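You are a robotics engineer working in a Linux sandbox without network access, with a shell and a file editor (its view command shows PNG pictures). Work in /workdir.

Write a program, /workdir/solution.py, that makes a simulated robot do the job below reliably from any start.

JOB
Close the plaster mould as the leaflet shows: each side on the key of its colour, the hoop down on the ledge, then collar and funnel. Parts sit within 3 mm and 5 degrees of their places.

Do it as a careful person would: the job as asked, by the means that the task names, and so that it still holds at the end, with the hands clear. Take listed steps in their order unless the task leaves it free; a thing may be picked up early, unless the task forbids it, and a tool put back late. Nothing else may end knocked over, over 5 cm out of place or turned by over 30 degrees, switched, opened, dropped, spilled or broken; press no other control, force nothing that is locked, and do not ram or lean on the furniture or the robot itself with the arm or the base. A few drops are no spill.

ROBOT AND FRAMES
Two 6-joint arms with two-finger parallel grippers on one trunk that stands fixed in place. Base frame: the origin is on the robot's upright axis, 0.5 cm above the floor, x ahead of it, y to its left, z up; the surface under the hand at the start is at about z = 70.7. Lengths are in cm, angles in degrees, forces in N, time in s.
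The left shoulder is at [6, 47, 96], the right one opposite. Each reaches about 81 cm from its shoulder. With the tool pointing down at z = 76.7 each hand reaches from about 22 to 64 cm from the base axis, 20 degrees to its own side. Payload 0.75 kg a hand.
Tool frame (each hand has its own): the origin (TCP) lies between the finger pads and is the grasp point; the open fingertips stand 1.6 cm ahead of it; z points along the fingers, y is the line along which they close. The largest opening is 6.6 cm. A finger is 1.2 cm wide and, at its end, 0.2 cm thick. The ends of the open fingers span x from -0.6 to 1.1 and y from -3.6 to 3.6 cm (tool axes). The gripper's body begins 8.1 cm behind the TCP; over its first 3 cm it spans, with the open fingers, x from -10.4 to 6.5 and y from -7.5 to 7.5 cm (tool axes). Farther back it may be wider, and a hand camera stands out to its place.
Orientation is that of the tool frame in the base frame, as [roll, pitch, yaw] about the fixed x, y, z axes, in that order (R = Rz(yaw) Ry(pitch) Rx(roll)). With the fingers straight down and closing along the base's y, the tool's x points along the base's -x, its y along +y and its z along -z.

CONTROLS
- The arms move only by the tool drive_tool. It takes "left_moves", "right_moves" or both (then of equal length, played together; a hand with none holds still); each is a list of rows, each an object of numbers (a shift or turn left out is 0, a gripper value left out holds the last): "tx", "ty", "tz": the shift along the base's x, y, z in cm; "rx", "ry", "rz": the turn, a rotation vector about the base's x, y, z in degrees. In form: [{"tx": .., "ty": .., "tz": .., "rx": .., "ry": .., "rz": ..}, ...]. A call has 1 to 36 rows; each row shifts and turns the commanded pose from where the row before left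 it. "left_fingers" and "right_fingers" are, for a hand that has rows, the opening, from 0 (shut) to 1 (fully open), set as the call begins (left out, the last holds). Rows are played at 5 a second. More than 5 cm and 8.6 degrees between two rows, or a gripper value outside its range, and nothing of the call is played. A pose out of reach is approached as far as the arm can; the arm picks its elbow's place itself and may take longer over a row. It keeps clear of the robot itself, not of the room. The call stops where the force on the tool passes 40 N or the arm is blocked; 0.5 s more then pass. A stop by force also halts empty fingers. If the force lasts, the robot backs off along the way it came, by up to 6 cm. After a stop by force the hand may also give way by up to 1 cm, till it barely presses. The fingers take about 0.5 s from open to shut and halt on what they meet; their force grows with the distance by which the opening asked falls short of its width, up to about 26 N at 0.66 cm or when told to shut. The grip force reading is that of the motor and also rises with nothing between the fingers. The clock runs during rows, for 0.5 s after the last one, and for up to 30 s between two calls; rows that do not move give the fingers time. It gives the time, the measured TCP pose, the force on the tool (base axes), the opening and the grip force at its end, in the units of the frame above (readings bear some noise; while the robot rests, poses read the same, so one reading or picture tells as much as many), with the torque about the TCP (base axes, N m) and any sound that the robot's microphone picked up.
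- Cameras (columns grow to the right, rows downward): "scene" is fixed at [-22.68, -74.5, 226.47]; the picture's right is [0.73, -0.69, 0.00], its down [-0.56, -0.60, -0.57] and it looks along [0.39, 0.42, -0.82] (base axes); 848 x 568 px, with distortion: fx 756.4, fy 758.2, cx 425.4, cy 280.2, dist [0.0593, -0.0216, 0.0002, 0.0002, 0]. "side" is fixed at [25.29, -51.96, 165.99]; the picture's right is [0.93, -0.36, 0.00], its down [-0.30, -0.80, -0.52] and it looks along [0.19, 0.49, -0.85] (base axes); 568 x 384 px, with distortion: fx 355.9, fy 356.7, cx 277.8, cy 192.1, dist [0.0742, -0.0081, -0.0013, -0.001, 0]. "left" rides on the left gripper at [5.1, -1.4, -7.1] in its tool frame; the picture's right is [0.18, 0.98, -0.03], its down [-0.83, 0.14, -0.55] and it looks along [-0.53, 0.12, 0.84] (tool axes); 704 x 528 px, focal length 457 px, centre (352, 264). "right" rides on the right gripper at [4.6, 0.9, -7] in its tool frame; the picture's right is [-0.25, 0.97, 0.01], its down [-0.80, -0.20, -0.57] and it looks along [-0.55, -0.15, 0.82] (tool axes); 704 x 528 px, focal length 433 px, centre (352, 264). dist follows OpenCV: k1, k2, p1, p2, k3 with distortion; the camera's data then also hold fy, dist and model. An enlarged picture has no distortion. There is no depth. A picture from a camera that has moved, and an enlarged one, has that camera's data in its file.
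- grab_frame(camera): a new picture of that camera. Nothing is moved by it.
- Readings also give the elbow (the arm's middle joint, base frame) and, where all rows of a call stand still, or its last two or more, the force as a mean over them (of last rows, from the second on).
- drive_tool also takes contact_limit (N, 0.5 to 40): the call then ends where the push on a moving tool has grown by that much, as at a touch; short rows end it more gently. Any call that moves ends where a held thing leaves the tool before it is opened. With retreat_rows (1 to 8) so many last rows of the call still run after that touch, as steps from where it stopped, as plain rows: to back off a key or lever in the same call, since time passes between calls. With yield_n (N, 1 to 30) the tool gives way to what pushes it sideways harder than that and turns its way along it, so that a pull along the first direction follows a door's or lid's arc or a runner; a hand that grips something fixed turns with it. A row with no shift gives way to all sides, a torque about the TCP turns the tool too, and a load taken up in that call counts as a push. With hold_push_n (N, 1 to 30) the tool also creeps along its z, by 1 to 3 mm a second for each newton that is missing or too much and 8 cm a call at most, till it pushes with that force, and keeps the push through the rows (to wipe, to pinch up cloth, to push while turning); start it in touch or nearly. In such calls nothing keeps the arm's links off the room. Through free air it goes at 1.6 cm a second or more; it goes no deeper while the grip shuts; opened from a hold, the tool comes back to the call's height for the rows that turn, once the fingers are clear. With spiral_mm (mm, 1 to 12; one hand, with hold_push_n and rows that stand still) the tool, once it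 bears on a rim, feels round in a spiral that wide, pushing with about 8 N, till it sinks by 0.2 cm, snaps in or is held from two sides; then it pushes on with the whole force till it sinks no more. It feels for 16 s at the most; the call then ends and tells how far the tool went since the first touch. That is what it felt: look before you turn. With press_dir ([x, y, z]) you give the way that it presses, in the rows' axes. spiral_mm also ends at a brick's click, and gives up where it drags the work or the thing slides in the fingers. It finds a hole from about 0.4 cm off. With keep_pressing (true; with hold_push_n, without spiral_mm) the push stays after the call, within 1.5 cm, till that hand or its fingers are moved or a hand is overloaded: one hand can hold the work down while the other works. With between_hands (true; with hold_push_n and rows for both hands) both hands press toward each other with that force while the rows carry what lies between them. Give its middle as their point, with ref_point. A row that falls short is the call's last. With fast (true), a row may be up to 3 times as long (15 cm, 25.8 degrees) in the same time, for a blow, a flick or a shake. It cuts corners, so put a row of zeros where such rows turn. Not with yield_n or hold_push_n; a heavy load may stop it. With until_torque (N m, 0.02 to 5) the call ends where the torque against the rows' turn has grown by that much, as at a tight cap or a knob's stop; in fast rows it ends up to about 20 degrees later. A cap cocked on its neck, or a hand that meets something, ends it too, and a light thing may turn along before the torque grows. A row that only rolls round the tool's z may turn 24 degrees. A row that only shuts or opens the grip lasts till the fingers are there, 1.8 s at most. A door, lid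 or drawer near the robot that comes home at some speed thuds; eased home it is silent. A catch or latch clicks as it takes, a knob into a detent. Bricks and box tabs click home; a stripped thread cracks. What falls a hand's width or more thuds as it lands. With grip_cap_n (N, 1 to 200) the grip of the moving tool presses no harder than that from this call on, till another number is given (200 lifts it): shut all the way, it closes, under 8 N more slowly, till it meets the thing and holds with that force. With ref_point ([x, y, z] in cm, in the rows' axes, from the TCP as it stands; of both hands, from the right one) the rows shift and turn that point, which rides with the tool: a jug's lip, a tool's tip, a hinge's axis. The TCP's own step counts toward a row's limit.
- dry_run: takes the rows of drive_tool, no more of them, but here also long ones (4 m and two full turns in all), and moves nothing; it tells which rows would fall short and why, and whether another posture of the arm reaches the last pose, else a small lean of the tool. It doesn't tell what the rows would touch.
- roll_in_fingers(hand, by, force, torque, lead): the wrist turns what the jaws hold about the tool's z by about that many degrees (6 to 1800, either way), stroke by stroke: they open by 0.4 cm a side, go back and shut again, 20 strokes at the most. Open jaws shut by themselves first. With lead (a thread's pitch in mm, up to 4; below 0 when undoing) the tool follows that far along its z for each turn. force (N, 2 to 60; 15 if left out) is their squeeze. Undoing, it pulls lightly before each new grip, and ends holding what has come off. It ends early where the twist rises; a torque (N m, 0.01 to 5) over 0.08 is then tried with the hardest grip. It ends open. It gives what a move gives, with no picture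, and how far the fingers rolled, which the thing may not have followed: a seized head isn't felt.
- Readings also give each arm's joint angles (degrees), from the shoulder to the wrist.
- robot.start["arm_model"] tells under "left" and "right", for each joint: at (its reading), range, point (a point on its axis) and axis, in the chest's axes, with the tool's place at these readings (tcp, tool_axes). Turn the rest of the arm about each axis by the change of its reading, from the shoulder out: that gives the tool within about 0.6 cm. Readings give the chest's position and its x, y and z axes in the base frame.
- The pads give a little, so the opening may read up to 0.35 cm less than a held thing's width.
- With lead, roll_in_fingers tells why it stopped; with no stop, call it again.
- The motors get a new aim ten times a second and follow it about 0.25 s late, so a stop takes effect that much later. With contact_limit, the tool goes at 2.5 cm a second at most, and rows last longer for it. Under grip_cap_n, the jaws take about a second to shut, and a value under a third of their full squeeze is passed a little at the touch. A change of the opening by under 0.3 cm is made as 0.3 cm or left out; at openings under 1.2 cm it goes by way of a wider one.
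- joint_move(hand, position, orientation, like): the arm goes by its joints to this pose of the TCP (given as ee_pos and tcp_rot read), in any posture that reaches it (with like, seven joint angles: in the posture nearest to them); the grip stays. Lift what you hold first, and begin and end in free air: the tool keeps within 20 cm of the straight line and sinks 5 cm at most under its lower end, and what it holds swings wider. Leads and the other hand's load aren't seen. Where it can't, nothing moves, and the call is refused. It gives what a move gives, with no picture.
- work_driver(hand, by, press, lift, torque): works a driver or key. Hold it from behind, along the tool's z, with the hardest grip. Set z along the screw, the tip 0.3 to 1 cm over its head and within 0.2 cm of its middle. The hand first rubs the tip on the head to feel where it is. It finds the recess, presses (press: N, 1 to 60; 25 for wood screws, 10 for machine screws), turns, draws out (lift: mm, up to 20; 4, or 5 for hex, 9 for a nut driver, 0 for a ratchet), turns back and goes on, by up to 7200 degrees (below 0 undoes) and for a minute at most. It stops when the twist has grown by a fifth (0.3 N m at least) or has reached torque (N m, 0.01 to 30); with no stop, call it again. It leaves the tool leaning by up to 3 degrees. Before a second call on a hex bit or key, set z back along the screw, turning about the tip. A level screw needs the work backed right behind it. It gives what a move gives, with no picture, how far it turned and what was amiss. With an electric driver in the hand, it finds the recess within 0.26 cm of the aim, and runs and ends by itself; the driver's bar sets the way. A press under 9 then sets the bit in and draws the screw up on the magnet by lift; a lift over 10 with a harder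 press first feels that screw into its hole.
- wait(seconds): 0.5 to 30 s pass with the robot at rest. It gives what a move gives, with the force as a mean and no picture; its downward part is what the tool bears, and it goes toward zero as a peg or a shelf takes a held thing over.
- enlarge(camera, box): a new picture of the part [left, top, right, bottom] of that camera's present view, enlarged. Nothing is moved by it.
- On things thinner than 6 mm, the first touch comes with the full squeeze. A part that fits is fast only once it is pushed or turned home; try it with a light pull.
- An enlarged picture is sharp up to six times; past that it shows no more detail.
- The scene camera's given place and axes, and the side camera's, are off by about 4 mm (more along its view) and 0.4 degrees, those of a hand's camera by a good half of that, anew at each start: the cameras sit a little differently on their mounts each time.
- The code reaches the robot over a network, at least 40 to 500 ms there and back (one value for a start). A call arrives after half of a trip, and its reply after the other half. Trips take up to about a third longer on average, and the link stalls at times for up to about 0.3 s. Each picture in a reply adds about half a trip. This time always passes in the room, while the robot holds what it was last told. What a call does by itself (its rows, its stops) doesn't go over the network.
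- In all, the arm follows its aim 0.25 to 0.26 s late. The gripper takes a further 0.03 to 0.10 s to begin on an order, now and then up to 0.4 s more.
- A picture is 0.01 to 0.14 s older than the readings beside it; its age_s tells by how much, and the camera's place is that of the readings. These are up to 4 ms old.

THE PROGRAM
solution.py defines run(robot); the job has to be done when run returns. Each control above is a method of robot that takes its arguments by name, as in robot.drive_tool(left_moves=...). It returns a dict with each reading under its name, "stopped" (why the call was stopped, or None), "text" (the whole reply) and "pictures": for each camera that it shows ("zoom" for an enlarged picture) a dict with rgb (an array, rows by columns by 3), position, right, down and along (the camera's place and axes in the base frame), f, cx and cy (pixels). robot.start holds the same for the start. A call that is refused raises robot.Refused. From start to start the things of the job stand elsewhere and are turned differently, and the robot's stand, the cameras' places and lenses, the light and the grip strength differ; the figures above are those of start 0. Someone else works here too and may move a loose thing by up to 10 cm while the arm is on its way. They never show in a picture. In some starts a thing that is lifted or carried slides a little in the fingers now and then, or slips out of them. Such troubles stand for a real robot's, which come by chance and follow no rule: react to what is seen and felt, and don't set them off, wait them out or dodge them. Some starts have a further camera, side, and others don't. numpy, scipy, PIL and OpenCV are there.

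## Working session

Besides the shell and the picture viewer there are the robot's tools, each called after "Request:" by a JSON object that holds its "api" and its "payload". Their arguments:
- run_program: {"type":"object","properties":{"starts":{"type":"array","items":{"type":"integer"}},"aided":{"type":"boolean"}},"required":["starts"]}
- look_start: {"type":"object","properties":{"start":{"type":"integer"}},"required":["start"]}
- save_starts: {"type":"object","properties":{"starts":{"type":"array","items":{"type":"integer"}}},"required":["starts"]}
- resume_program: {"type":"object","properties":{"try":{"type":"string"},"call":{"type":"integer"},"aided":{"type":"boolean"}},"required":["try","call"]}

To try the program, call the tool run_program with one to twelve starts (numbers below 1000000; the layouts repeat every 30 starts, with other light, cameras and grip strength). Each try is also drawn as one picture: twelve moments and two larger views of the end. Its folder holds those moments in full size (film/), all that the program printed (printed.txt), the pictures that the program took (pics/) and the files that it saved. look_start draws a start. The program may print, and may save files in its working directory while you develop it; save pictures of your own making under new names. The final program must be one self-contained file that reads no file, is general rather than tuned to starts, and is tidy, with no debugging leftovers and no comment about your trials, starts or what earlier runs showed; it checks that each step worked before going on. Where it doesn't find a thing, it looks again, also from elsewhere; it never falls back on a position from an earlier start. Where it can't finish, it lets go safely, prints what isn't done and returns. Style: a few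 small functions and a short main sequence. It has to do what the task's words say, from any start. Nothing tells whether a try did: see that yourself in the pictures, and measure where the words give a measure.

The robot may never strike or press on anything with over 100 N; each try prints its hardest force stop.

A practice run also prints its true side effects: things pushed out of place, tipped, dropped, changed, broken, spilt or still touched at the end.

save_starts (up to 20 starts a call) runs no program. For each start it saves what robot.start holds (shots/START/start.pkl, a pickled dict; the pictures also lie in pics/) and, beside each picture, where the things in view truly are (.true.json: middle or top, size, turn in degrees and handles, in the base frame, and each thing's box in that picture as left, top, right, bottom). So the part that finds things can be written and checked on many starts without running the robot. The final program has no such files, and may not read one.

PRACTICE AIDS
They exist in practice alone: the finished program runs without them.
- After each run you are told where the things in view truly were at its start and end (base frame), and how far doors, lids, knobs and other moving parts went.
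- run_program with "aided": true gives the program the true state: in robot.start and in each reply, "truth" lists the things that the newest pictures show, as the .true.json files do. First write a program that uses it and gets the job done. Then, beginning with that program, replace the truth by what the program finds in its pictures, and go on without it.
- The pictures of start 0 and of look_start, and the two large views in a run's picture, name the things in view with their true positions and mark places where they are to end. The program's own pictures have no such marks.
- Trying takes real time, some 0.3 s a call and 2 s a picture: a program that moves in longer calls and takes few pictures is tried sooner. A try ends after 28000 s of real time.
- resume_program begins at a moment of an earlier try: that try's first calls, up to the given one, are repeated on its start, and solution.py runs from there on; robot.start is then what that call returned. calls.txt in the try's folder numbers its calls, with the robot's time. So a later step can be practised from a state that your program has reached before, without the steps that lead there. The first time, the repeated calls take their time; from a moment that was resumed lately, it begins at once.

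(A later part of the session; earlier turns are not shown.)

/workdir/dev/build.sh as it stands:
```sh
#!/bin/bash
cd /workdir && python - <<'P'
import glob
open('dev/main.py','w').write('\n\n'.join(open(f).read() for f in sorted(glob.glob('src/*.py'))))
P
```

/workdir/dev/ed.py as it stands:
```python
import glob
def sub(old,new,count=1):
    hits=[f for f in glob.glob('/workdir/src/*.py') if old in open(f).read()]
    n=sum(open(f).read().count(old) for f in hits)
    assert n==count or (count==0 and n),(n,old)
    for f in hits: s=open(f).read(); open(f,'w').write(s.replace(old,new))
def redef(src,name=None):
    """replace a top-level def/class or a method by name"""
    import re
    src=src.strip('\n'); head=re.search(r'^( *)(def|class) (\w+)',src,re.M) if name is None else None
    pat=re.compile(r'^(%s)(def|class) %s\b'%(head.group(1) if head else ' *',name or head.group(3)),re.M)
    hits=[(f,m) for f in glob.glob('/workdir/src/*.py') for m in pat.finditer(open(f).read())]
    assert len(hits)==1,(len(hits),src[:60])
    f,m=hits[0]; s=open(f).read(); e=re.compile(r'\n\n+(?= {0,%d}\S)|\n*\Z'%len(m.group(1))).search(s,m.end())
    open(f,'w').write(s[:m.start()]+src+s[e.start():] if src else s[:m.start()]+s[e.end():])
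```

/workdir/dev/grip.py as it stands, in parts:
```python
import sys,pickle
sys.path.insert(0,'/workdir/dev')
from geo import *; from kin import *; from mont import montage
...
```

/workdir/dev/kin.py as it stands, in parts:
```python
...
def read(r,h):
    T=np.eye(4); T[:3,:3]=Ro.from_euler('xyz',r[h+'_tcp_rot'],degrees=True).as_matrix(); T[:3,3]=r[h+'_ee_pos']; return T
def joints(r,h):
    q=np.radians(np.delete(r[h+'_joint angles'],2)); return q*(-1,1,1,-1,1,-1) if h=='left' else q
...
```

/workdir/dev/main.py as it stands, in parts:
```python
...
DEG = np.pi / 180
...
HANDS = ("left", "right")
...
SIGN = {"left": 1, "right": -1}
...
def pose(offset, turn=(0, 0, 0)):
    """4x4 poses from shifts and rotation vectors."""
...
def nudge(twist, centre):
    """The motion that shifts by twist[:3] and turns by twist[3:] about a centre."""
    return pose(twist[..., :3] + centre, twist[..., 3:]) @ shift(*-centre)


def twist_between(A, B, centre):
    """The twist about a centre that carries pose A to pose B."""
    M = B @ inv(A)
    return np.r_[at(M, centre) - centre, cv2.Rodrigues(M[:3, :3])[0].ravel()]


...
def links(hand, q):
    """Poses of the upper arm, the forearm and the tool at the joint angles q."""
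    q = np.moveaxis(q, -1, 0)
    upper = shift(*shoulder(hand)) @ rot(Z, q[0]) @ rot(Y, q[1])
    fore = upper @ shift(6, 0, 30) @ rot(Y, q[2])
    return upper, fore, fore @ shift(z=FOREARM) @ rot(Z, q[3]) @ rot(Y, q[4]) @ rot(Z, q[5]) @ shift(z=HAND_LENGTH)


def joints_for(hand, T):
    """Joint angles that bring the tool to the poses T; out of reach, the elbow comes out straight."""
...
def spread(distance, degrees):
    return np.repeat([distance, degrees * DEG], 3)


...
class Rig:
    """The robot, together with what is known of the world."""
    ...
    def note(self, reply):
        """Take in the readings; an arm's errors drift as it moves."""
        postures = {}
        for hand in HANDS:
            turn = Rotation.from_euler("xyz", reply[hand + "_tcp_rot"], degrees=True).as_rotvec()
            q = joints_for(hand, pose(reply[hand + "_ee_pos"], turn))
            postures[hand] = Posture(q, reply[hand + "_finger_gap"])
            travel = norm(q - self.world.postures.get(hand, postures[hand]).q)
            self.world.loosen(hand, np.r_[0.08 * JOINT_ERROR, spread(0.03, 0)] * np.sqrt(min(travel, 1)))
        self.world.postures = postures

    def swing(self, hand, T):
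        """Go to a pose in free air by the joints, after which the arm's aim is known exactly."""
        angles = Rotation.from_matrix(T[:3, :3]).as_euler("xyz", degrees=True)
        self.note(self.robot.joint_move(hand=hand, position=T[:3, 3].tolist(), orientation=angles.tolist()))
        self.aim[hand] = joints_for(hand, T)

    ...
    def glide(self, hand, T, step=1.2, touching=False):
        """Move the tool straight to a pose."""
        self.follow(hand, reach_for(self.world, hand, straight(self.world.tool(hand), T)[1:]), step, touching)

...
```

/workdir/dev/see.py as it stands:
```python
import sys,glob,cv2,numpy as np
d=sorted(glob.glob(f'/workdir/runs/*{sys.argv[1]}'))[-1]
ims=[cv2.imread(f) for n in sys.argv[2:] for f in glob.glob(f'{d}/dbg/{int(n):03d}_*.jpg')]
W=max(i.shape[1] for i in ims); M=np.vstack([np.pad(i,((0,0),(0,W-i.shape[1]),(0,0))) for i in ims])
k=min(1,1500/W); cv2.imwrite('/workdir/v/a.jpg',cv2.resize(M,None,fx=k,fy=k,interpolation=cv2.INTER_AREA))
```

```bash
cd /workdir/runs && grep -v "^ \+\(File\|~\|try\|\^\)" 012_start13/log.txt | grep -v " look .*) *[a-z]*:[^s]*$XXX" | cut -c1-170; grep "seat (\|SETB\|END" 012_start13/log.txt | tail -20 | cut -c1-150; echo; grep "seat (\|PLAN\|END" 012_start24/log.txt | sed 's/chg ([^)]*)//' | cut -c1-130; cd ..; python dev/see.py 012_start13 $(ls runs/012_start13/dbg/*_{hoop,collar,funnel}.jpg | xargs -n1 basename | cut -c1-3 | sort | awk 'NR%6==4')
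```

```text
[12 10s] recheck missing ['red', 'blue', 'green', 'black', 'hoop', 'collar', 'funnel']
[12 10s] survey  red:0.06/0/0 blue:0.03/0/0 gree:0.07/0/0 blac:0.04/0/0 hoop:0.15/0/-0 coll:0.09/0/0 funn:0.13/2/0 foot:0.26/0/0
[12 10s] PLAN red right seat 0.4 L10 C0 b1 z5.8 w2.09 cam-
[21 48s]  grip 2.0 26.8
[25 50s] PLAN red right seat 0.0 L10 C0 b1 z5.8 w2.20 cam-
[50 77s] PLAN blue left seat 0.8 L20 C0 b15 z5.8 w2.10 cam-
[60 94s]  grip 2.02 26.3
[64 95s] PLAN blue left seat 0.2 L20 C0 b15 z5.7 w2.22 cam-
[82 112s] PLAN green right seat 0.4 L10 C0 b-1 z5.8 w2.09 cam-
[94 131s]  grip 2.02 26.9
[98 132s] PLAN green right seat 0.0 L10 C0 b-0 z5.8 w2.20 cam-
[121 154s] PLAN black right seat 0.4 L10 C0 b-1 z5.8 w2.09 cam-
[129 167s]  grip 2.0 26.8
[133 169s] PLAN black right seat 0.0 L10 C1 b-0 z5.7 w2.20 cam-
[152 189s] PLAN hoop left seat 0.0 L30 C0 b-180 z0.5 w1.27 cam-
[163 207s]  grip 1.2 27.0
[167 208s] PLAN hoop left seat 0.0 L30 C0 b-180 z0.5 w1.40 cam-
[184 228s] PLAN collar right seat 0.3 L0 C0 b-75 z1.1 w2.94 cam-
[194 246s]  grip 2.78 26.9
[198 247s] PLAN collar right seat 0.1 L0 C0 b-72 z1.0 w2.98 cam+
[217 268s] PLAN funnel right seat 0.2 L0 C0 b0 z4.3 w0.37 cam-
[225 282s]  grip 0.12 26.8
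[229 284s] PLAN funnel right seat 0.0 L0 C0 b10 z4.5 w0.32 cam-
[254 312s] SETBACK plan no grip brings the red part to its place
[276 346s] recheck missing ['red', 'collar']
[276 346s] survey  red:39.32/3/-87 blue:0.28/1/2 gree:0.16/1/-0 blac:0.06/1/-0 hoop:0.06/0/-0 coll:25.77/2/0 funn:0.06/1/0 foot:0.31/1/-0
[276 346s] SETBACK plan no grip brings the red part to its place
[296 387s] recheck missing ['blue', 'green', 'collar']
[306 408s] recheck missing ['red', 'blue', 'green', 'hoop', 'collar', 'foot']
[316 447s] Traceback (most recent call last):
    close_mould(rig)
    survey(rig)
    kept = kept[-5:] + usable(world, views)
    for view in sorted(views, key=lambda v: -rate(world, [v], "foot")[1]):
    for view in sorted(views, key=lambda v: -rate(world, [v], "foot")[1]):
    matcher = Matcher(world, views, name, (world.pose_of(name) if T is None else T)[None])
    T = self.anchors[name] @ nudge(self.error(name), SHAPES[name].centre)
KeyError: 'foot'

[121 154s]  look green scleri 0.84/2.6 chg (-0.01 -0.00 -0.00|0.0 -0.0 -0.1) seat (-0.01 -0.05 0.11|0.1 -0.2 0.2)  gree:0.04/0/-0
[137 174s]  look black scleri 0.84/2.1 chg (0.04 0.07 0.01|0.1 -0.1 0.1) seat (2.35 -0.22 2.25|0.1 -0.3 0.5)  blac:0.07/0/0
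[143 180s]  look black scleri 0.81/1.9 chg (0.02 0.00 0.02|0.1 -0.1 -0.2) seat (0.20 0.02 1.31|0.2 0.2 -0.1)  blac:0.10/0/-0
[147 183s]  look black scleri 0.79/1.8 chg (-0.01 -0.01 0.02|-0.1 0.1 0.1) seat (-0.07 0.00 0.13|-0.1 0.4 0.1)  blac:0.09/0/-0
[152 189s]  look black scleri 0.81/2.3 chg (-0.03 0.00 -0.02|0.1 -0.5 -0.2) seat (-0.11 -0.00 0.11|-0.0 -0.1 -0.2)  blac:0.04/0/-0
[171 215s]  look hoop scrile 0.82/2.1 chg (-0.12 0.07 -0.11|-0.1 0.2 -0.2) seat (-0.34 -0.27 5.50|-0.9 0.8 0.1)  hoop:0.06/0/-0
[175 218s]  look hoop scrile 0.81/2.0 chg (-0.02 -0.03 0.00|-0.0 0.0 0.1) seat (-0.07 -0.01 5.04|-0.2 0.1 -0.1)  hoop:0.04/1/-0
[179 223s]  look hoop lescri 0.78/1.1 chg (0.02 -0.00 0.01|-0.2 -0.2 -0.2) seat (0.16 0.08 0.18|0.1 -0.7 -0.2)  hoop:0.04/-0/-0
[184 228s]  look hoop scleri 0.80/1.5 chg (-0.01 0.01 -0.06|-0.4 0.7 0.1) seat (0.16 0.08 0.12|-0.3 -0.0 -0.1)  hoop:0.07/0/-0
[202 253s]  look collar sileri 0.72/1.9 chg (0.07 0.05 0.01|0.0 -0.1 -1.9) seat (0.16 -0.25 1.69|-0.3 -0.3 -0.0)  coll:0.05/0/0
[208 259s]  look collar sileri 0.73/2.0 chg (-0.03 -0.03 -0.01|-0.1 0.0 0.5) seat (0.04 0.08 1.21|0.0 0.0 -0.0)  coll:0.05/0/0
[212 263s]  look collar sileri 0.68/2.0 chg (0.03 0.06 0.03|0.1 -0.0 0.5) seat (-0.07 -0.04 0.12|-0.1 0.1 -0.0)  coll:0.07/0/0
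[217 268s]  look collar sileri 0.81/2.8 chg (0.02 0.01 -0.01|-0.1 -0.0 -0.3) seat (-0.03 -0.02 0.10|-0.1 0.1 -0.0)  coll:0.03/0/0
[233 290s]  look funnel sileri 0.64/2.6 chg (-0.00 0.07 0.04|-0.1 0.2 -0.2) seat (0.28 0.07 2.10|-0.8 -0.1 -0.0)  funn:0.04/1/0
[239 295s]  look funnel sileri 0.66/2.5 chg (-0.01 -0.02 -0.04|0.0 0.1 0.3) seat (0.11 -0.19 1.33|-0.5 -0.3 -0.0)  funn:0.03/-0/0
[245 302s]  look funnel sileri 0.65/2.6 chg (0.01 -0.01 0.01|-0.0 -0.0 0.2) seat (0.03 -0.04 1.64|-0.1 -0.2 -0.0)  funn:0.05/0/0
[249 306s]  look funnel sileri 0.60/2.3 chg (-0.00 0.03 0.04|0.3 0.4 -0.1) seat (0.04 -0.03 0.10|0.1 0.3 -0.0)  funn:0.06/0/0
[254 312s]  look funnel scleri 0.66/2.5 chg (-0.03 -0.00 -0.00|-0.5 -0.2 -1.0) seat (0.02 -0.04 0.09|-0.4 0.1 -0.0)  funn:0.09/1/0
[254 312s] SETBACK plan no grip brings the red part to its place
[276 346s] SETBACK plan no grip brings the red part to its place

[12 12s] PLAN red right seat 0.9 L20 C0 b-1 z5.9 w2.23 cam-
[27 50s] PLAN red right seat 0.0 L20 C0 b-2 z5.9 w2.24 cam-
[31 58s]  look red lesiri 0.81/2.2  seat (2.37 -0.16 2.12|-0.3 -0.1 -0.5)  red:0.03/0/-0
[35 62s]  look red lesiri 0.81/2.2  seat (0.13 -0.11 1.21|-0.0 -0.1 0.2)  red:0.07/0/0
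[39 66s]  look red lesiri 0.80/2.1  seat (0.12 -0.01 0.09|-0.1 0.1 -0.0)  red:0.03/0/0
[44 72s]  look red lesiri 0.82/2.7  seat (0.11 0.00 0.10|-0.1 0.1 -0.1)  red:0.03/0/0
[44 72s] PLAN blue left seat 2.3 L30 C0 b-22 z6.7 w2.19 cam-
[57 94s] PLAN blue left seat 0.0 L30 C0 b-21 z6.7 w2.24 cam-
[61 100s]  look blue riscle 0.63/2.0  seat (2.41 0.25 2.73|0.2 -0.3 0.8)  blue:0.05/0/0
[67 106s]  look blue riscle 0.62/1.8  seat (0.22 0.08 1.30|0.3 0.0 -0.1)  blue:0.05/0/0
[73 113s]  look blue riscle 0.64/1.8  seat (0.22 -0.02 1.32|-0.0 -0.3 -0.0)  blue:0.04/0/0
[77 117s]  look blue riscle 0.59/1.5  seat (-0.09 -0.08 0.11|-0.2 -0.1 -0.5)  blue:0.04/0/-0
[82 123s]  look blue riscle 0.66/1.8  seat (-0.07 -0.08 0.11|0.0 0.1 -0.4)  blue:0.06/0/-0
[82 123s] PLAN green left seat 1.5 L20 C0 b21 z5.9 w2.24 cam-
[95 140s] PLAN green left seat 0.3 L20 C0 b22 z5.8 w2.27 cam-
[99 146s]  look green riscle 0.76/2.0  seat (1.83 0.02 2.83|-0.5 0.7 -0.0)  gree:0.09/-0/0
[105 153s]  look green riscle 0.71/2.2  seat (0.01 -0.04 1.24|0.1 -0.0 0.4)  gree:0.09/0/-0
[109 157s]  look green riscle 0.66/2.1  seat (0.11 0.04 0.12|0.0 0.3 -0.2)  gree:0.08/0/-0
[114 164s]  look green riscle 0.71/2.4  seat (0.10 0.02 0.10|-0.0 -0.0 -0.3)  gree:0.08/0/-0
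[114 164s] PLAN black right seat 1.5 L20 C0 b30 z5.9 w2.24 cam-
[128 184s] PLAN black right seat 0.3 L20 C0 b31 z5.9 w2.24 cam-
[132 190s]  look black sileri 0.78/1.9  seat (2.16 -0.23 2.78|-0.6 0.5 0.2)  blac:0.10/-0/-0
[138 197s]  look black sileri 0.77/1.7  seat (-0.22 -0.01 1.61|0.3 0.6 0.2)  blac:0.04/-0/-1
[144 204s]  look black lesiri 0.76/1.7  seat (-0.07 0.08 1.58|-0.1 0.1 -0.4)  blac:0.11/0/-0
[150 210s]  look black sileri 0.77/1.7  seat (-0.24 -0.03 1.53|-0.1 0.6 -0.1)  blac:0.08/-0/0
[156 217s]  look black sileri 0.78/1.8  seat (0.22 0.12 0.96|0.4 -0.3 0.0)  blac:0.08/-0/0
[160 221s]  look black lesiri 0.75/1.7  seat (0.01 -0.06 0.12|-0.2 -0.1 0.0)  blac:0.05/0/0
[165 227s]  look black scleri 0.65/2.1  seat (0.01 -0.06 0.10|-0.1 -0.0 0.1)  blac:0.04/0/0
[165 227s] PLAN hoop left seat 0.0 L30 C0 b-180 z0.6 w1.29 cam-
[181 250s] PLAN hoop left seat 0.0 L30 C0 b180 z0.5 w1.42 cam-
[185 257s]  look hoop scrile 0.47/2.0  seat (-0.19 -0.64 5.59|-1.2 0.6 -0.3)  hoop:0.07/0/0
[191 264s]  look hoop scrile 0.46/2.0  seat (0.07 -0.06 5.25|-0.3 0.1 -0.1)  hoop:0.11/0/0
[195 270s]  look hoop lescri 0.46/1.2  seat (0.03 0.18 0.16|0.0 -0.3 0.3)  hoop:0.12/0/-0
[200 277s]  look hoop scrile 0.52/1.5  seat (0.02 0.18 0.13|-0.2 -0.0 0.3)  hoop:0.09/0/-0
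[200 277s] PLAN collar right seat 0.9 L20 C0 b-108 z1.1 w3.00 cam-
[215 300s] PLAN collar right seat 0.4 L20 C0 b-106 z1.1 w3.06 cam-
[219 306s]  look collar scleri 0.72/1.6  seat (-0.30 -0.59 1.73|-0.6 -0.1 -0.0)  coll:0.06/1/0
[225 313s]  look collar scleri 0.70/1.7  seat (0.14 0.11 1.04|-0.1 -0.0 -0.0)  coll:0.07/0/0
[231 320s]  look collar scleri 0.70/1.6  seat (0.08 0.02 1.30|0.1 -0.3 -0.0)  coll:0.12/0/0
[235 324s]  look collar scleri 0.71/1.6  seat (-0.32 -0.04 0.75|-0.1 0.9 0.0)  coll:0.06/-0/0
[240 331s]  look collar scleri 0.77/2.6  seat (-0.19 0.00 0.58|-0.4 5.1 -0.0)  coll:0.11/0/0
[240 331s] PLAN hoop right seat 0.0 L30 C0 b0 z0.6 w1.29 cam+
[244 340s]  look hoop rile 0.80/1.0  seat (0.04 0.19 0.15|0.0 -0.1 0.4)  hoop:0.10/0/1
[254 353s]  look hoop rilesc 0.63/1.1  seat (-0.05 0.13 3.17|-0.3 0.1 -0.1)  hoop:0.12/0/0
[254 353s] PLAN hoop right seat 0.0 L30 C0 b-0 z0.5 w1.42 cam+
[258 357s]  look hoop lerisc 0.64/1.6  seat (-0.06 0.06 6.36|0.5 0.0 0.1)  hoop:0.13/-0/0
[262 361s]  look hoop lerisc 0.65/1.5  seat (-0.09 0.07 5.16|0.4 -0.2 0.1)  hoop:0.12/-0/0
[266 367s]  look hoop lerisc 0.71/0.9  seat (0.05 0.09 0.23|0.0 0.2 -0.0)  hoop:0.09/0/0
[271 373s]  look hoop lerisc 0.77/1.0  seat (0.04 0.13 0.13|-0.0 -0.0 -0.0)  hoop:0.09/0/0
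[271 373s] PLAN collar right seat 0.8 L20 C0 b-108 z1.1 w3.00 cam-
[276 383s]  look collar lesiri 0.86/2.8  seat (-0.19 0.01 0.56|-0.3 5.0 -0.0)  coll:0.10/0/0
[284 394s]  look collar lesiri 0.78/1.8  seat (-0.15 0.02 2.73|-0.3 4.5 -0.0)  coll:0.16/-0/0
[284 394s] PLAN collar right seat 0.2 L20 C0 b-110 z1.2 w3.03 cam-
[288 397s]  look collar scleri 0.73/1.6  seat (0.10 -0.10 2.27|-0.1 -0.2 0.0)  coll:0.10/0/0
[294 404s]  look collar scleri 0.73/1.6  seat (0.00 -0.06 1.31|0.1 0.2 0.0)  coll:0.15/0/0
[298 409s]  look collar scleri 0.62/1.7  seat (0.08 0.00 0.11|-0.2 -0.0 -0.0)  coll:0.13/0/0
[303 415s]  look collar scleri 0.74/2.6  seat (0.08 -0.00 0.09|-0.1 -0.0 -0.0)  coll:0.12/0/0
[303 415s] PLAN funnel right seat 0.5 L20 C0 b3 z4.4 w0.39 cam-
[313 432s] PLAN funnel right seat 0.0 L23 C0 b2 z4.6 w0.44 cam-
[317 438s]  look funnel scleri 0.59/1.7  seat (-0.16 -0.44 1.90|-1.5 -0.2 -0.0)  funn:0.06/0/0
[323 446s]  look funnel scleri 0.62/1.6  seat (0.06 0.05 1.86|0.0 0.0 -0.0)  funn:0.10/0/0
[327 450s]  look funnel sileri 0.67/1.4  seat (0.03 -0.07 0.09|0.3 0.1 0.0)  funn:0.05/0/0
[332 457s]  look funnel sileri 0.71/2.2  seat (-0.01 -0.06 0.08|-0.2 0.0 0.0)  funn:0.10/0/0
[337 464s]  look funnel scrile 0.75/2.6  seat (-0.02 -0.06 0.09|-0.2 0.1 0.0)  funn:0.11/0/0
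[337 464s] END red(0.17 0.03 0.11|0.2 0.2 -1.0) blue(-0.02 -0.11 0.09|-0.1 -0.0 0.0) green(-0.04 -0.06 0.14|-0.1 -0.1 0.1) black(0
```

View /workdir/v/a.jpg

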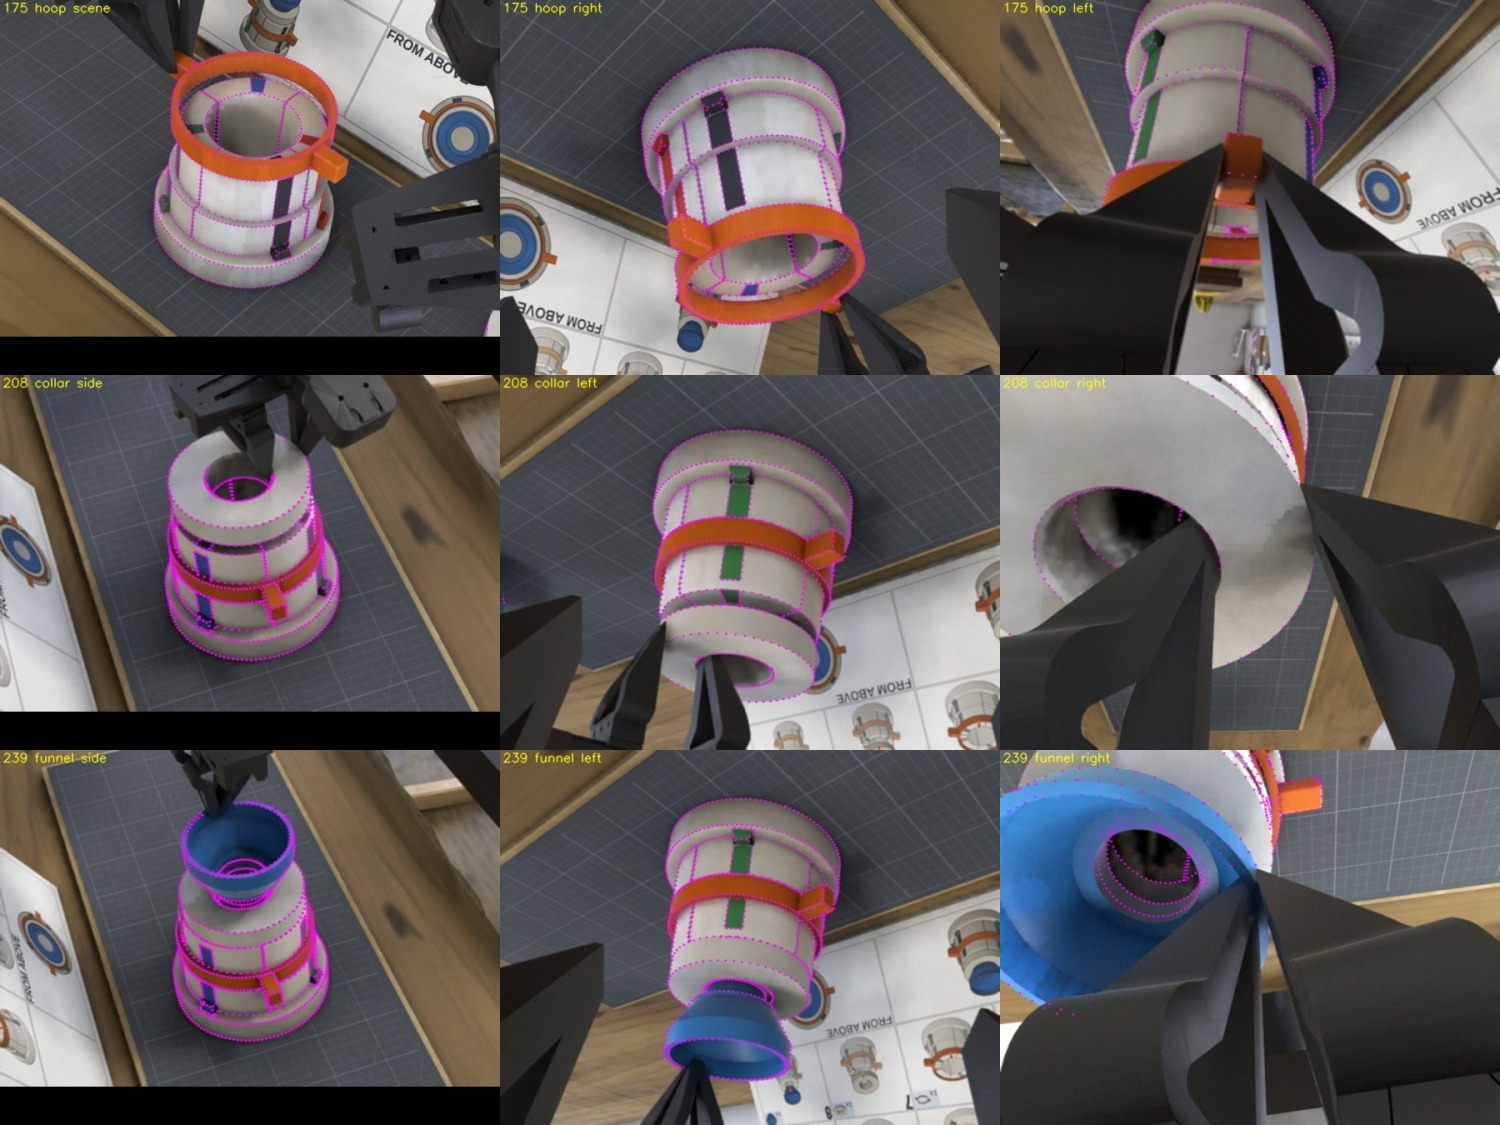

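```bash
cd /workdir && cat > dev/t_lag.py <<'EOF'
import sys,pickle,glob; sys.path.insert(0,'dev')
from dbg import *
L=pickle.load(open('runs/012_start24/moves.pkl','rb'))
k=0
for h,a0,q0,a1,q1,path,held,a,kw in L:
    if h=='right' and held in('black','collar') and k<34:
        k+=1; print(held[:3],'want',((path[-1]-q0)/DEG)[[0,1,2,4]],'daim',((a1-a0)/DEG)[[0,1,2,4]],'dq',((q1-q0)/DEG)[[0,1,2,4]],'lag',((a1-q1)/DEG),'T' if a[1:] and a[1] else '')
EOF
python dev/t_lag.py | sed 's/  */ /g'
```

```text
bla want [-0. -2.71 -1.07 3.78] daim [ 0. -4.35 -1.11 3.92] dq [-0.03 -2.35 -1.17 4.04] lag [-0.21 -2.82 -0.74 0.15 -0.32 0. ] 
bla want [ 15.71 3.07 -10.36 20.88] daim [16.11 5.01 -9.9 20.87] dq [15.8 2.6 -9.91 20.3 ] lag [ 0.1 -0.42 -0.73 -0.41 0.25 0.62] 
bla want [ -0.31 6.99 -10.5 3.84] daim [ -0.69 6.99 -10.83 3.89] dq [-0.39 7.15 -9.99 4.12] lag [-0.21 -0.58 -1.57 -0.13 0.02 -0.32] 
bla want [ 0.08 -0.16 -0.51 -0.28] daim [ 0.45 -2.14 -0.5 -0.34] dq [ 0.02 0.04 -1.31 0.06] lag [ 0.22 -2.77 -0.75 -0.26 -0.38 -0.39] 
bla want [ 0.06 -0.2 0.81 -0.35] daim [ 0.06 -0.19 0.88 -0.33] dq [ 0.09 -0.17 0.2 -0.42] lag [ 0.18 -2.79 -0.07 -0.19 -0.29 -0.24] 
bla want [-0.1 -0.11 0.69 -0.02] daim [-0.5 -0.1 0.66 -0.04] dq [-0.07 -0.49 1.22 -0.55] lag [-0.25 -2.41 -0.64 -0.23 0.22 -0.13] 
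bla want [-0.03 0.38 -0.54 0.53] daim [-0.03 2.32 -1. 0.57] dq [-0.07 0.61 -0.27 0.57] lag [-0.2 -0.7 -1.37 -0.12 0.22 0.25] 
bla want [ 0.04 -0.24 -0.27 -0.04] daim [ 0.25 -2.1 -0.23 -0.12] dq [-0.03 0.01 -1.26 0.59] lag [ 0.08 -2.81 -0.34 -0.22 -0.49 0.26] 
bla want [ 0.1 -0.31 1.12 -0.79] daim [ 0.22 -0.25 1.19 -0.25] dq [ 0.04 -0.46 0.94 -0.52] lag [ 0.26 -2.61 -0.09 -0.28 -0.22 0.09] 
bla want [ 0.06 0.15 0.18 -0.27] daim [ 0.05 2.1 0.15 -0.23] dq [ 0.26 0.48 0.45 -0.09] lag [ 0.06 -0.98 -0.4 0.06 -0.36 0.08] 
bla want [-0.19 -0.33 -0.27 -0.18] daim [-0.51 -2.06 -0.58 -0.12] dq [-0.19 -0.28 -0.67 -0.49] lag [-0.26 -2.76 -0.32 0.1 0.01 -0.25] 
bla want [ 0.01 -0.18 0.72 0.06] daim [ 0.07 -0.17 0.81 0.24] dq [-0.01 -0.32 0.66 0.42] lag [-0.18 -2.6 -0.17 -0.21 -0.18 -0.12] 
bla want [ 0.02 0.14 0.06 -0.36] daim [ 0.14 1.87 0.05 -0.37] dq [-0.01 0.1 0.33 -0.63] lag [-0.03 -0.83 -0.45 -0.09 0.08 0.18] 
bla want [ 0.04 0.05 -0.27 0.27] daim [ 0.19 0.04 -0.28 0.23] dq [ 0.03 0.29 -0.08 0.22] lag [ 0.13 -1.08 -0.65 0.22 0.09 0.15] 
bla want [-0.04 1.05 0.01 -1.35] daim [-0.21 1.13 0.07 -1.49] dq [-0.03 1.04 -0.39 -0.78] lag [-0.05 -0.98 -0.2 -0.08 -0.62 0.45] T
col want [-0.01 -3.78 -0.04 3.43] daim [-0.05 -5.33 -0.16 3.56] dq [ 0.22 -3.78 0.02 3.58] lag [ 0.13 -2.15 -0.76 0.64 -0.35 -0.56] 
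col want [ 29.3 13.2 -44.84 21.49] daim [ 29.57 14.85 -44.45 21.41] dq [ 29.66 13.88 -45.03 21.46] lag [ 0.04 -1.18 -0.17 0.01 -0.41 0.13] 
col want [-0.49 -0.03 1.36 -1.58] daim [-0.94 -0.51 1.36 -1.58] dq [-0.76 0.05 1.16 -1.58] lag [-0.15 -1.75 0.03 0.02 -0.41 -0.22] 
col want [ 0.26 -0.08 0.2 0. ] daim [ 0.49 -1.05 0.16 0.01] dq [ 0.08 -0.19 0.51 -0.38] lag [ 0.26 -2.61 -0.32 -0.11 -0.02 -0.4 ] 
col want [ 0.18 0.11 -0.31 0.38] daim [ 0.15 1.57 -0.62 0.34] dq [ 0.01 -0.04 0.09 0.17] lag [ 0.4 -1. -1.03 -0.24 0.14 -0.1 ] 
col want [ 0.21 0.14 -0.39 0.16] daim [ 0.16 0.12 -0.37 0.14] dq [ 0.23 -0.03 0.09 -0.09] lag [ 0.32 -0.85 -1.5 -0.28 0.38 0.16] 
col want [-0.02 0.17 -0.48 0.24] daim [-0.12 0.12 -0.33 0.17] dq [ 0. 0.03 -0.11 0.12] lag [ 0.2 -0.76 -1.72 -0. 0.42 0.26] 
col want [-0.02 0.14 -0.37 0.13] daim [-0.15 0.09 -0.25 0.08] dq [ 0.01 -0. -0.51 0.6 ] lag [ 0.04 -0.66 -1.46 0.37 -0.09 0.24] 
col want [-0.04 0.8 1.23 -2.21] daim [-0.17 0.75 2.26 -2.33] dq [ 0. 0.48 0.42 -1.81] lag [-0.13 -0.39 0.38 0.04 -0.61 -0.4 ] T
col want [-0.01 -1.71 -2.66 4.34] daim [-0.05 -3.23 -2.81 4.34] dq [-0.04 -1. -2.52 4.09] lag [ 0.33 -2.77 -1.43 -0.23 0.15 0.31] 
col want [ 0.95 3.7 -7.07 7.11] daim [ 1.03 5.24 -6.44 7.03] dq [ 1. 3.58 -6.87 7.3 ] lag [ 0.36 -1.11 -0.99 -0.22 -0.12 0.51] 
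col want [-0.04 0.69 0.99 -1.93] daim [-0.27 1.07 1.66 -1.9 ] dq [ 0.02 0.71 1.39 -2.32] lag [ 0.07 -0.74 -0.73 -0.06 0.31 -0.29] 
col want [-0.06 -0.02 -0.4 0.39] daim [-0.25 -0.51 -1.33 0.54] dq [ 0.01 0.11 -0.94 0.76] lag [-0.19 -1.36 -1.11 -0.11 0.09 -0.24] 
col want [-0.08 -0.13 0.55 -0.37] daim [-0.07 -1.52 0.97 -0.32] dq [-0.05 -0.49 0.91 -0.5 ] lag [-0.21 -2.39 -1.04 -0.16 0.28 0.28] 
col want [-0.04 1.05 0.68 -1.53] daim [-0.04 2.76 0.76 -1.6 ] dq [-0.07 0.81 0.76 -1.26] lag [-0.18 -0.44 -1.04 -0.19 -0.06 -0.35] T
```

```bash
cd /workdir && cat > /tmp/t.py <<'EOF'
import sys,pickle,glob; sys.path.insert(0,'dev')
from dbg import *
import kin
for run in ('006_start0','006_start8'):
  truth,L=pickle.load(open(f'runs/{run}/hand.pkl','rb'))
  for hand in HANDS:
    A=[];B=[];C=[]
    for h,qc,r,p in L:
        if h!=hand: continue
        Cam=pose(p['position'],Rotation.from_matrix(np.array([p['right'],p['down'],p['along']]).T).as_rotvec())
        Tr=kin.read(r,h); Tq=links(h,kin.joints(r,h))[2]
        A.append(inv(Tr)@Cam); B.append(inv(Tq)@Cam); C.append(twist_between(Tq,Tr,Tq[:3,3])/spread(1,1))
    sd=lambda A:np.array([twist_between(A[0],a,np.zeros(3))/spread(1,1) for a in A]).std(0)
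    print(hand,'pose->cam',sd(A),'joints->cam',sd(B),'joints->pose',np.std(C,0),np.mean(C,0))
print(r['text'][:900])
EOF
python /tmp/t.py
```

```text
left pose->cam [0.02 0.02 0.02 0.04 0.04 0.03] joints->cam [0.03 0.03 0.04 0.05 0.05 0.05] joints->pose [0.03 0.03 0.03 0.05 0.05 0.05] [-0.03  0.03  0.03  0.01  0.04  0.03]
right pose->cam [0.02 0.02 0.02 0.05 0.04 0.03] joints->cam [0.03 0.03 0.03 0.05 0.04 0.05] joints->pose [0.03 0.03 0.04 0.06 0.06 0.04] [-0.03 -0.02  0.03  0.03  0.02 -0.02]
left pose->cam [0.03 0.04 0.03 0.13 0.09 0.09] joints->cam [0.05 0.05 0.03 0.14 0.11 0.11] joints->pose [0.03 0.02 0.04 0.05 0.06 0.05] [-0.03  0.02  0.03 -0.02  0.03  0.04]
right pose->cam [0.03 0.02 0.02 0.07 0.09 0.06] joints->cam [0.05 0.04 0.04 0.08 0.09 0.06] joints->pose [0.03 0.03 0.03 0.05 0.06 0.05] [-0.03 -0.02  0.03  0.02 -0.02 -0.05]
time: 448.2
left_ee_pos: [40.31, 46.72, 107.3]
left_tcp_rot: [-178.8, 9.6, -179.8]
left_ft_force: [5.9, -1.1, 0.5]
left_torque: [0.01, -0.03, 0.07]
left_finger_gap: 6.6
left_gripper_force: 0.0
left_joint angles: [-0.2, -9.4, 0.0, 98.6, 1.2, 81.2, -0.2]
left_elbow: [7.0, 47.0, 126.6]
right_ee_pos: [52.26, -9.32, 90.43]
right_tcp_rot: [-174.2, -4.3, -5.6]
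right_ft_force: [-9.1, -7.6, -1.2]
right_torque: [0.07, -0.02, 0.09]
right_finger_gap: 6.6
right_gripper_force: 0.0
right_joint angles: [38.8, 51.5, 0.0, 38.1, 1.2, 83.2, -136.0]
right_elbow: [27.2, -30.0, 109.98]
right joints allow a turn about the tool's z of: [310.0, -40.0]
chest position: [-0.0, 0.0, 95.99]
chest axes: [[1.0, 0.0, 0.0], [0.0, 1.0, 0.0], [0.0, 0.0, 1.0]]
```

```bash
cd /workdir && python - <<'EOF'
import sys; sys.path.insert(0,'/workdir/dev')
from ed import *
sub('''            turn = Rotation.from_euler("xyz", reply[hand + "_tcp_rot"], degrees=True).as_rotvec()
            q = joints_for(hand, pose(reply[hand + "_ee_pos"], turn))
''','''            mirror = -SIGN[hand]
            q = np.delete(reply[hand + "_joint angles"], 2) * (mirror, 1, 1, mirror, 1, mirror) * DEG
''')
EOF
dev/build.sh; cp solution.py dev/solution_wrap.py; cat > solution.py <<'EOF'
import sys,os,pickle
sys.path.insert(0,'/workdir/dev')
from dbg import *
def run(robot):
    rig=Rig(robot); h='right'; rng=np.random.default_rng(0); out=[]
    for q0 in (np.array([42,46,52,10,50,0.])*DEG,np.array([30,20,95,-20,60,90.])*DEG):
        q0[1]-=8*DEG
        T0=links(h,q0)[2]; rig.swing(h,T0)
        for i in range(12):
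            T=nudge(rng.normal(size=6)*spread(1,1.5),T0[:3,3])@T0
            for k in range(3):
                a0,r0=rig.aim[h],rig.world.postures[h].q
                rig.glide(h,T); r1=rig.world.postures[h].q; rig.note(robot.wait(seconds=1)); r2=rig.world.postures[h].q
                out.append((joints_for(h,T),a0,r0,rig.aim[h],r1,r2))
    pickle.dump(out,open('lag.pkl','wb'))
EOF
```

```text
(no output)
```

Request:
{"api": "run_program", "payload": {"starts": [24], "aided": true}}

```text
start 24: the program ran to its end; ended at 239 s after 146 calls; force stops 0; side effects: none; picture: runs/013_start24/film.png
truly, at the start (base frame, cm): red-striped mould side middle [43.4, -19.5, 77.1], turned -160.0 degrees; blue-striped mould side middle [39.3, 3.1, 77.1], turned 160.0 degrees; green-striped mould side middle [49.7, 16.9, 77.1], turned -159.0 degrees; black-striped mould side middle [52.4, -12.3, 77.1], turned -84.0 degrees; mould hoop middle [55.8, 33.6, 73.9], turned 8.0 degrees; mould collar middle [54.5, -25.8, 74.3], turned -29.0 degrees; slip funnel middle [40.0, -35.6, 75.8], turned -144.0 degrees; mould foot middle [49.5, 0.1, 74.7], turned -91.0 degrees; grey project board middle [49.5, 0.1, 72.5], turned -91.0 degrees; middle desk unit top drawer middle [39.6, 0.7, 61.1], slid to 4.74 (shut 0.0, open 31.3)
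truly, at the end (base frame, cm): red-striped mould side middle [43.4, -19.5, 77.1], turned -160.0 degrees; blue-striped mould side middle [39.3, 3.1, 77.1], turned 160.0 degrees; green-striped mould side middle [49.7, 16.9, 77.1], turned -159.0 degrees; black-striped mould side middle [52.4, -12.3, 77.1], turned -84.0 degrees; mould hoop middle [55.8, 33.6, 73.9], turned 8.0 degrees; mould collar middle [54.5, -25.8, 74.3], turned -29.0 degrees; slip funnel middle [40.0, -35.6, 75.8], turned -144.0 degrees; mould foot middle [49.5, 0.1, 74.7], turned -91.0 degrees; grey project board middle [49.5, 0.1, 72.5], turned -91.0 degrees; leaflet middle [75.0, -3.9, 85.3], turned -83.0 degrees; middle desk unit top drawer middle [39.6, 0.7, 61.1], slid to 4.74 (shut 0.0, open 31.3)
truly, parts that move: middle desk unit top drawer slides from 0 (shut) to 313 (open) mm: 47.4 at the start, 47.4 to 47.4 on the way, 47.4 at the end
```

```bash
cd /workdir && cat > dev/t_lag.py <<'EOF'
import sys,pickle,glob; sys.path.insert(0,'dev')
from dbg import *
L=np.array(pickle.load(open(sorted(glob.glob('runs/*/lag.pkl'))[-1],'rb')))
w,a0,r0,a1,r1,r2=L.transpose(1,0,2)
print('creep rms',np.sqrt(((r2-r1)**2).mean(0))/DEG,'along',((r2-r1)*np.sign(a1-a0)).mean(0)/DEG)
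for k in range(3):
    print(k,'joint miss',np.sqrt(((w-r2)[k::3]**2).mean(0))/DEG,'tcp',np.sqrt(((links('right',w)[2]-links('right',r2)[2])[k::3,:3,3]**2).mean(0)))
if len(sys.argv)>1:
  for i in range(3,24): print('want',(w-r0)[i]/DEG,'dq',((r2-r0)[i]/DEG).round(1),'lag',(a1-r2)[i]/DEG)
EOF
python dev/t_lag.py 1| sed 's/  */ /g'
```

```text
creep rms [0.01 0.03 0.03 0.01 0.03 0.02] along [ 0. 0.01 0.01 -0. 0.01 0. ]
0 joint miss [0.15 0.36 0.65 0.21 0.34 0.28] tcp [0.14 0.12 0.3 ]
1 joint miss [0.1 0.26 0.41 0.29 0.39 0.25] tcp [0.09 0.07 0.19]
2 joint miss [0.11 0.19 0.3 0.23 0.25 0.27] tcp [0.09 0.09 0.2 ]
want [ 0.37 6.15 -9.28 -2.62 3.73 1.89] dq [ 0.4 5.9 -8. -2.4 2.9 1.9] lag [ 0.1 -0.3 -2.13 -0.13 0.65 0.16]
want [-0.03 0.25 -1.28 -0.22 0.83 -0.01] dq [ 0. 0.7 -2.3 -0.4 1.6 0. ] lag [-0.06 -0.76 -1.07 0.06 -0.14 0.12]
want [-0.03 -0.45 1.02 0.18 -0.77 -0.01] dq [ 0. -0.4 0.4 -0.1 -0.5 0.3] lag [-0.22 -2.49 0.09 0.6 -0.32 -0.23]
want [ 1.67 -10.21 19.96 0.12 -10.13 1.01] dq [ 1.6 -10.4 19.9 0.4 -10. 1.3] lag [ 0.18 -2.29 0.1 0.22 -0.43 -0.13]
want [ 0.07 0.19 0.06 -0.28 -0.13 -0.29] dq [ 0. 0.5 0. -0.1 -0.3 -0.8] lag [ 0.25 -0.8 0.17 -0.11 -0.26 -0.12]
want [ 0.07 -0.31 0.06 -0.18 0.17 0.51] dq [ 0.1 0. 0. -0.3 0.4 0.1] lag [ 0.2 -2.65 0.21 0.02 -0.27 0.34]
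want [ -1.93 5.72 -11.48 4.53 3.46 -3.03] dq [ -1.8 5.7 -11.9 4.8 3.7 -2.9] lag [-0.31 -0.82 -0.73 0.2 -0.48 -0.21]
want [-0.13 0.02 0.42 -0.27 -0.24 -0.13] dq [-0.1 0.1 1.2 -0.6 -0.8 -0.2] lag [-0.34 -0.9 -0.27 0.1 -0.01 -0.13]
want [-0.03 -0.08 -0.78 0.33 0.56 0.07] dq [-0.1 -0.1 -0.9 0.2 0.8 0.2] lag [-0.26 -2.58 -0.69 0.36 -0.42 0.04]
want [-0.33 1.15 -2.05 -2.6 3.28 0.45] dq [-0.2 1. -1.7 -2.6 3.1 0.6] lag [-0.41 -0.72 -1.07 0.11 -0.12 -0.09]
want [-0.13 0.15 -0.35 0. 0.18 -0.15] dq [-0.2 0.2 -0.3 0. 0.3 -0.2] lag [-0.33 -0.78 -1.09 0.12 -0.25 -0.24]
want [ 0.07 -0.05 -0.05 0. -0.12 0.05] dq [ 0. 0. -0.3 -0.4 -0.1 0.1] lag [ 0.12 -1.82 -0.82 0.53 -0.33 -0.18]
want [ 0.5 -5.16 8.7 3.16 -4.04 -0.74] dq [ 0.5 -5.4 8.3 3.3 -4. -0.7] lag [ 0.14 -2.26 0. 0.36 -0.37 -0.28]
want [ 0. 0.24 0.4 -0.14 -0.04 -0.04] dq [ 0. 0.5 0.4 0.3 -0.2 -0.4] lag [ 0.14 -0.82 -0. -0.19 -0.2 0.08]
want [ 0. -0.26 0. -0.44 0.16 0.36] dq [ 0. -0.2 0. -0.3 0.4 0. ] lag [ 0.15 -2.35 -0. -0.28 -0.4 0.43]
want [-0.51 -0.77 0.54 1.93 -2.14 -3.36] dq [-0.8 -0.7 0.2 2.1 -1.7 -3.2] lag [-0.05 -2.48 0.33 0.1 -0.82 -0.15]
want [ 0.29 -0.07 0.34 -0.17 -0.44 -0.16] dq [ 0.3 -0.1 0.4 -0.5 -0.7 0. ] lag [ 0.26 -2.44 0.24 -0.02 -0.52 -0.29]
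want [-0.01 0.03 -0.06 0.33 0.26 -0.16] dq [ 0. 0. 0.1 0. -0.1 0. ] lag [ 0.19 -1.73 -0.4 0.51 -0.09 -0.4 ]
want [ -1. 11.05 -21. -0.39 15.04 2.02] dq [ -0.8 10.2 -19.1 -0.2 14.3 1.7] lag [-0.27 -0.02 -2.27 -0.19 0.59 0.49]
want [-0.2 0.85 -1.9 -0.19 0.74 0.32] dq [-0.1 1.3 -2.3 -0.3 1.2 0.7] lag [-0.37 -0.48 -1.45 -0.07 0.12 0.11]
want [-0.1 -0.45 0.4 0.11 -0.46 -0.38] dq [ 0. 0. 0. 0.2 -0.5 -0.2] lag [-0.45 -2.39 -0.27 0.24 -0.13 -0.48]
```

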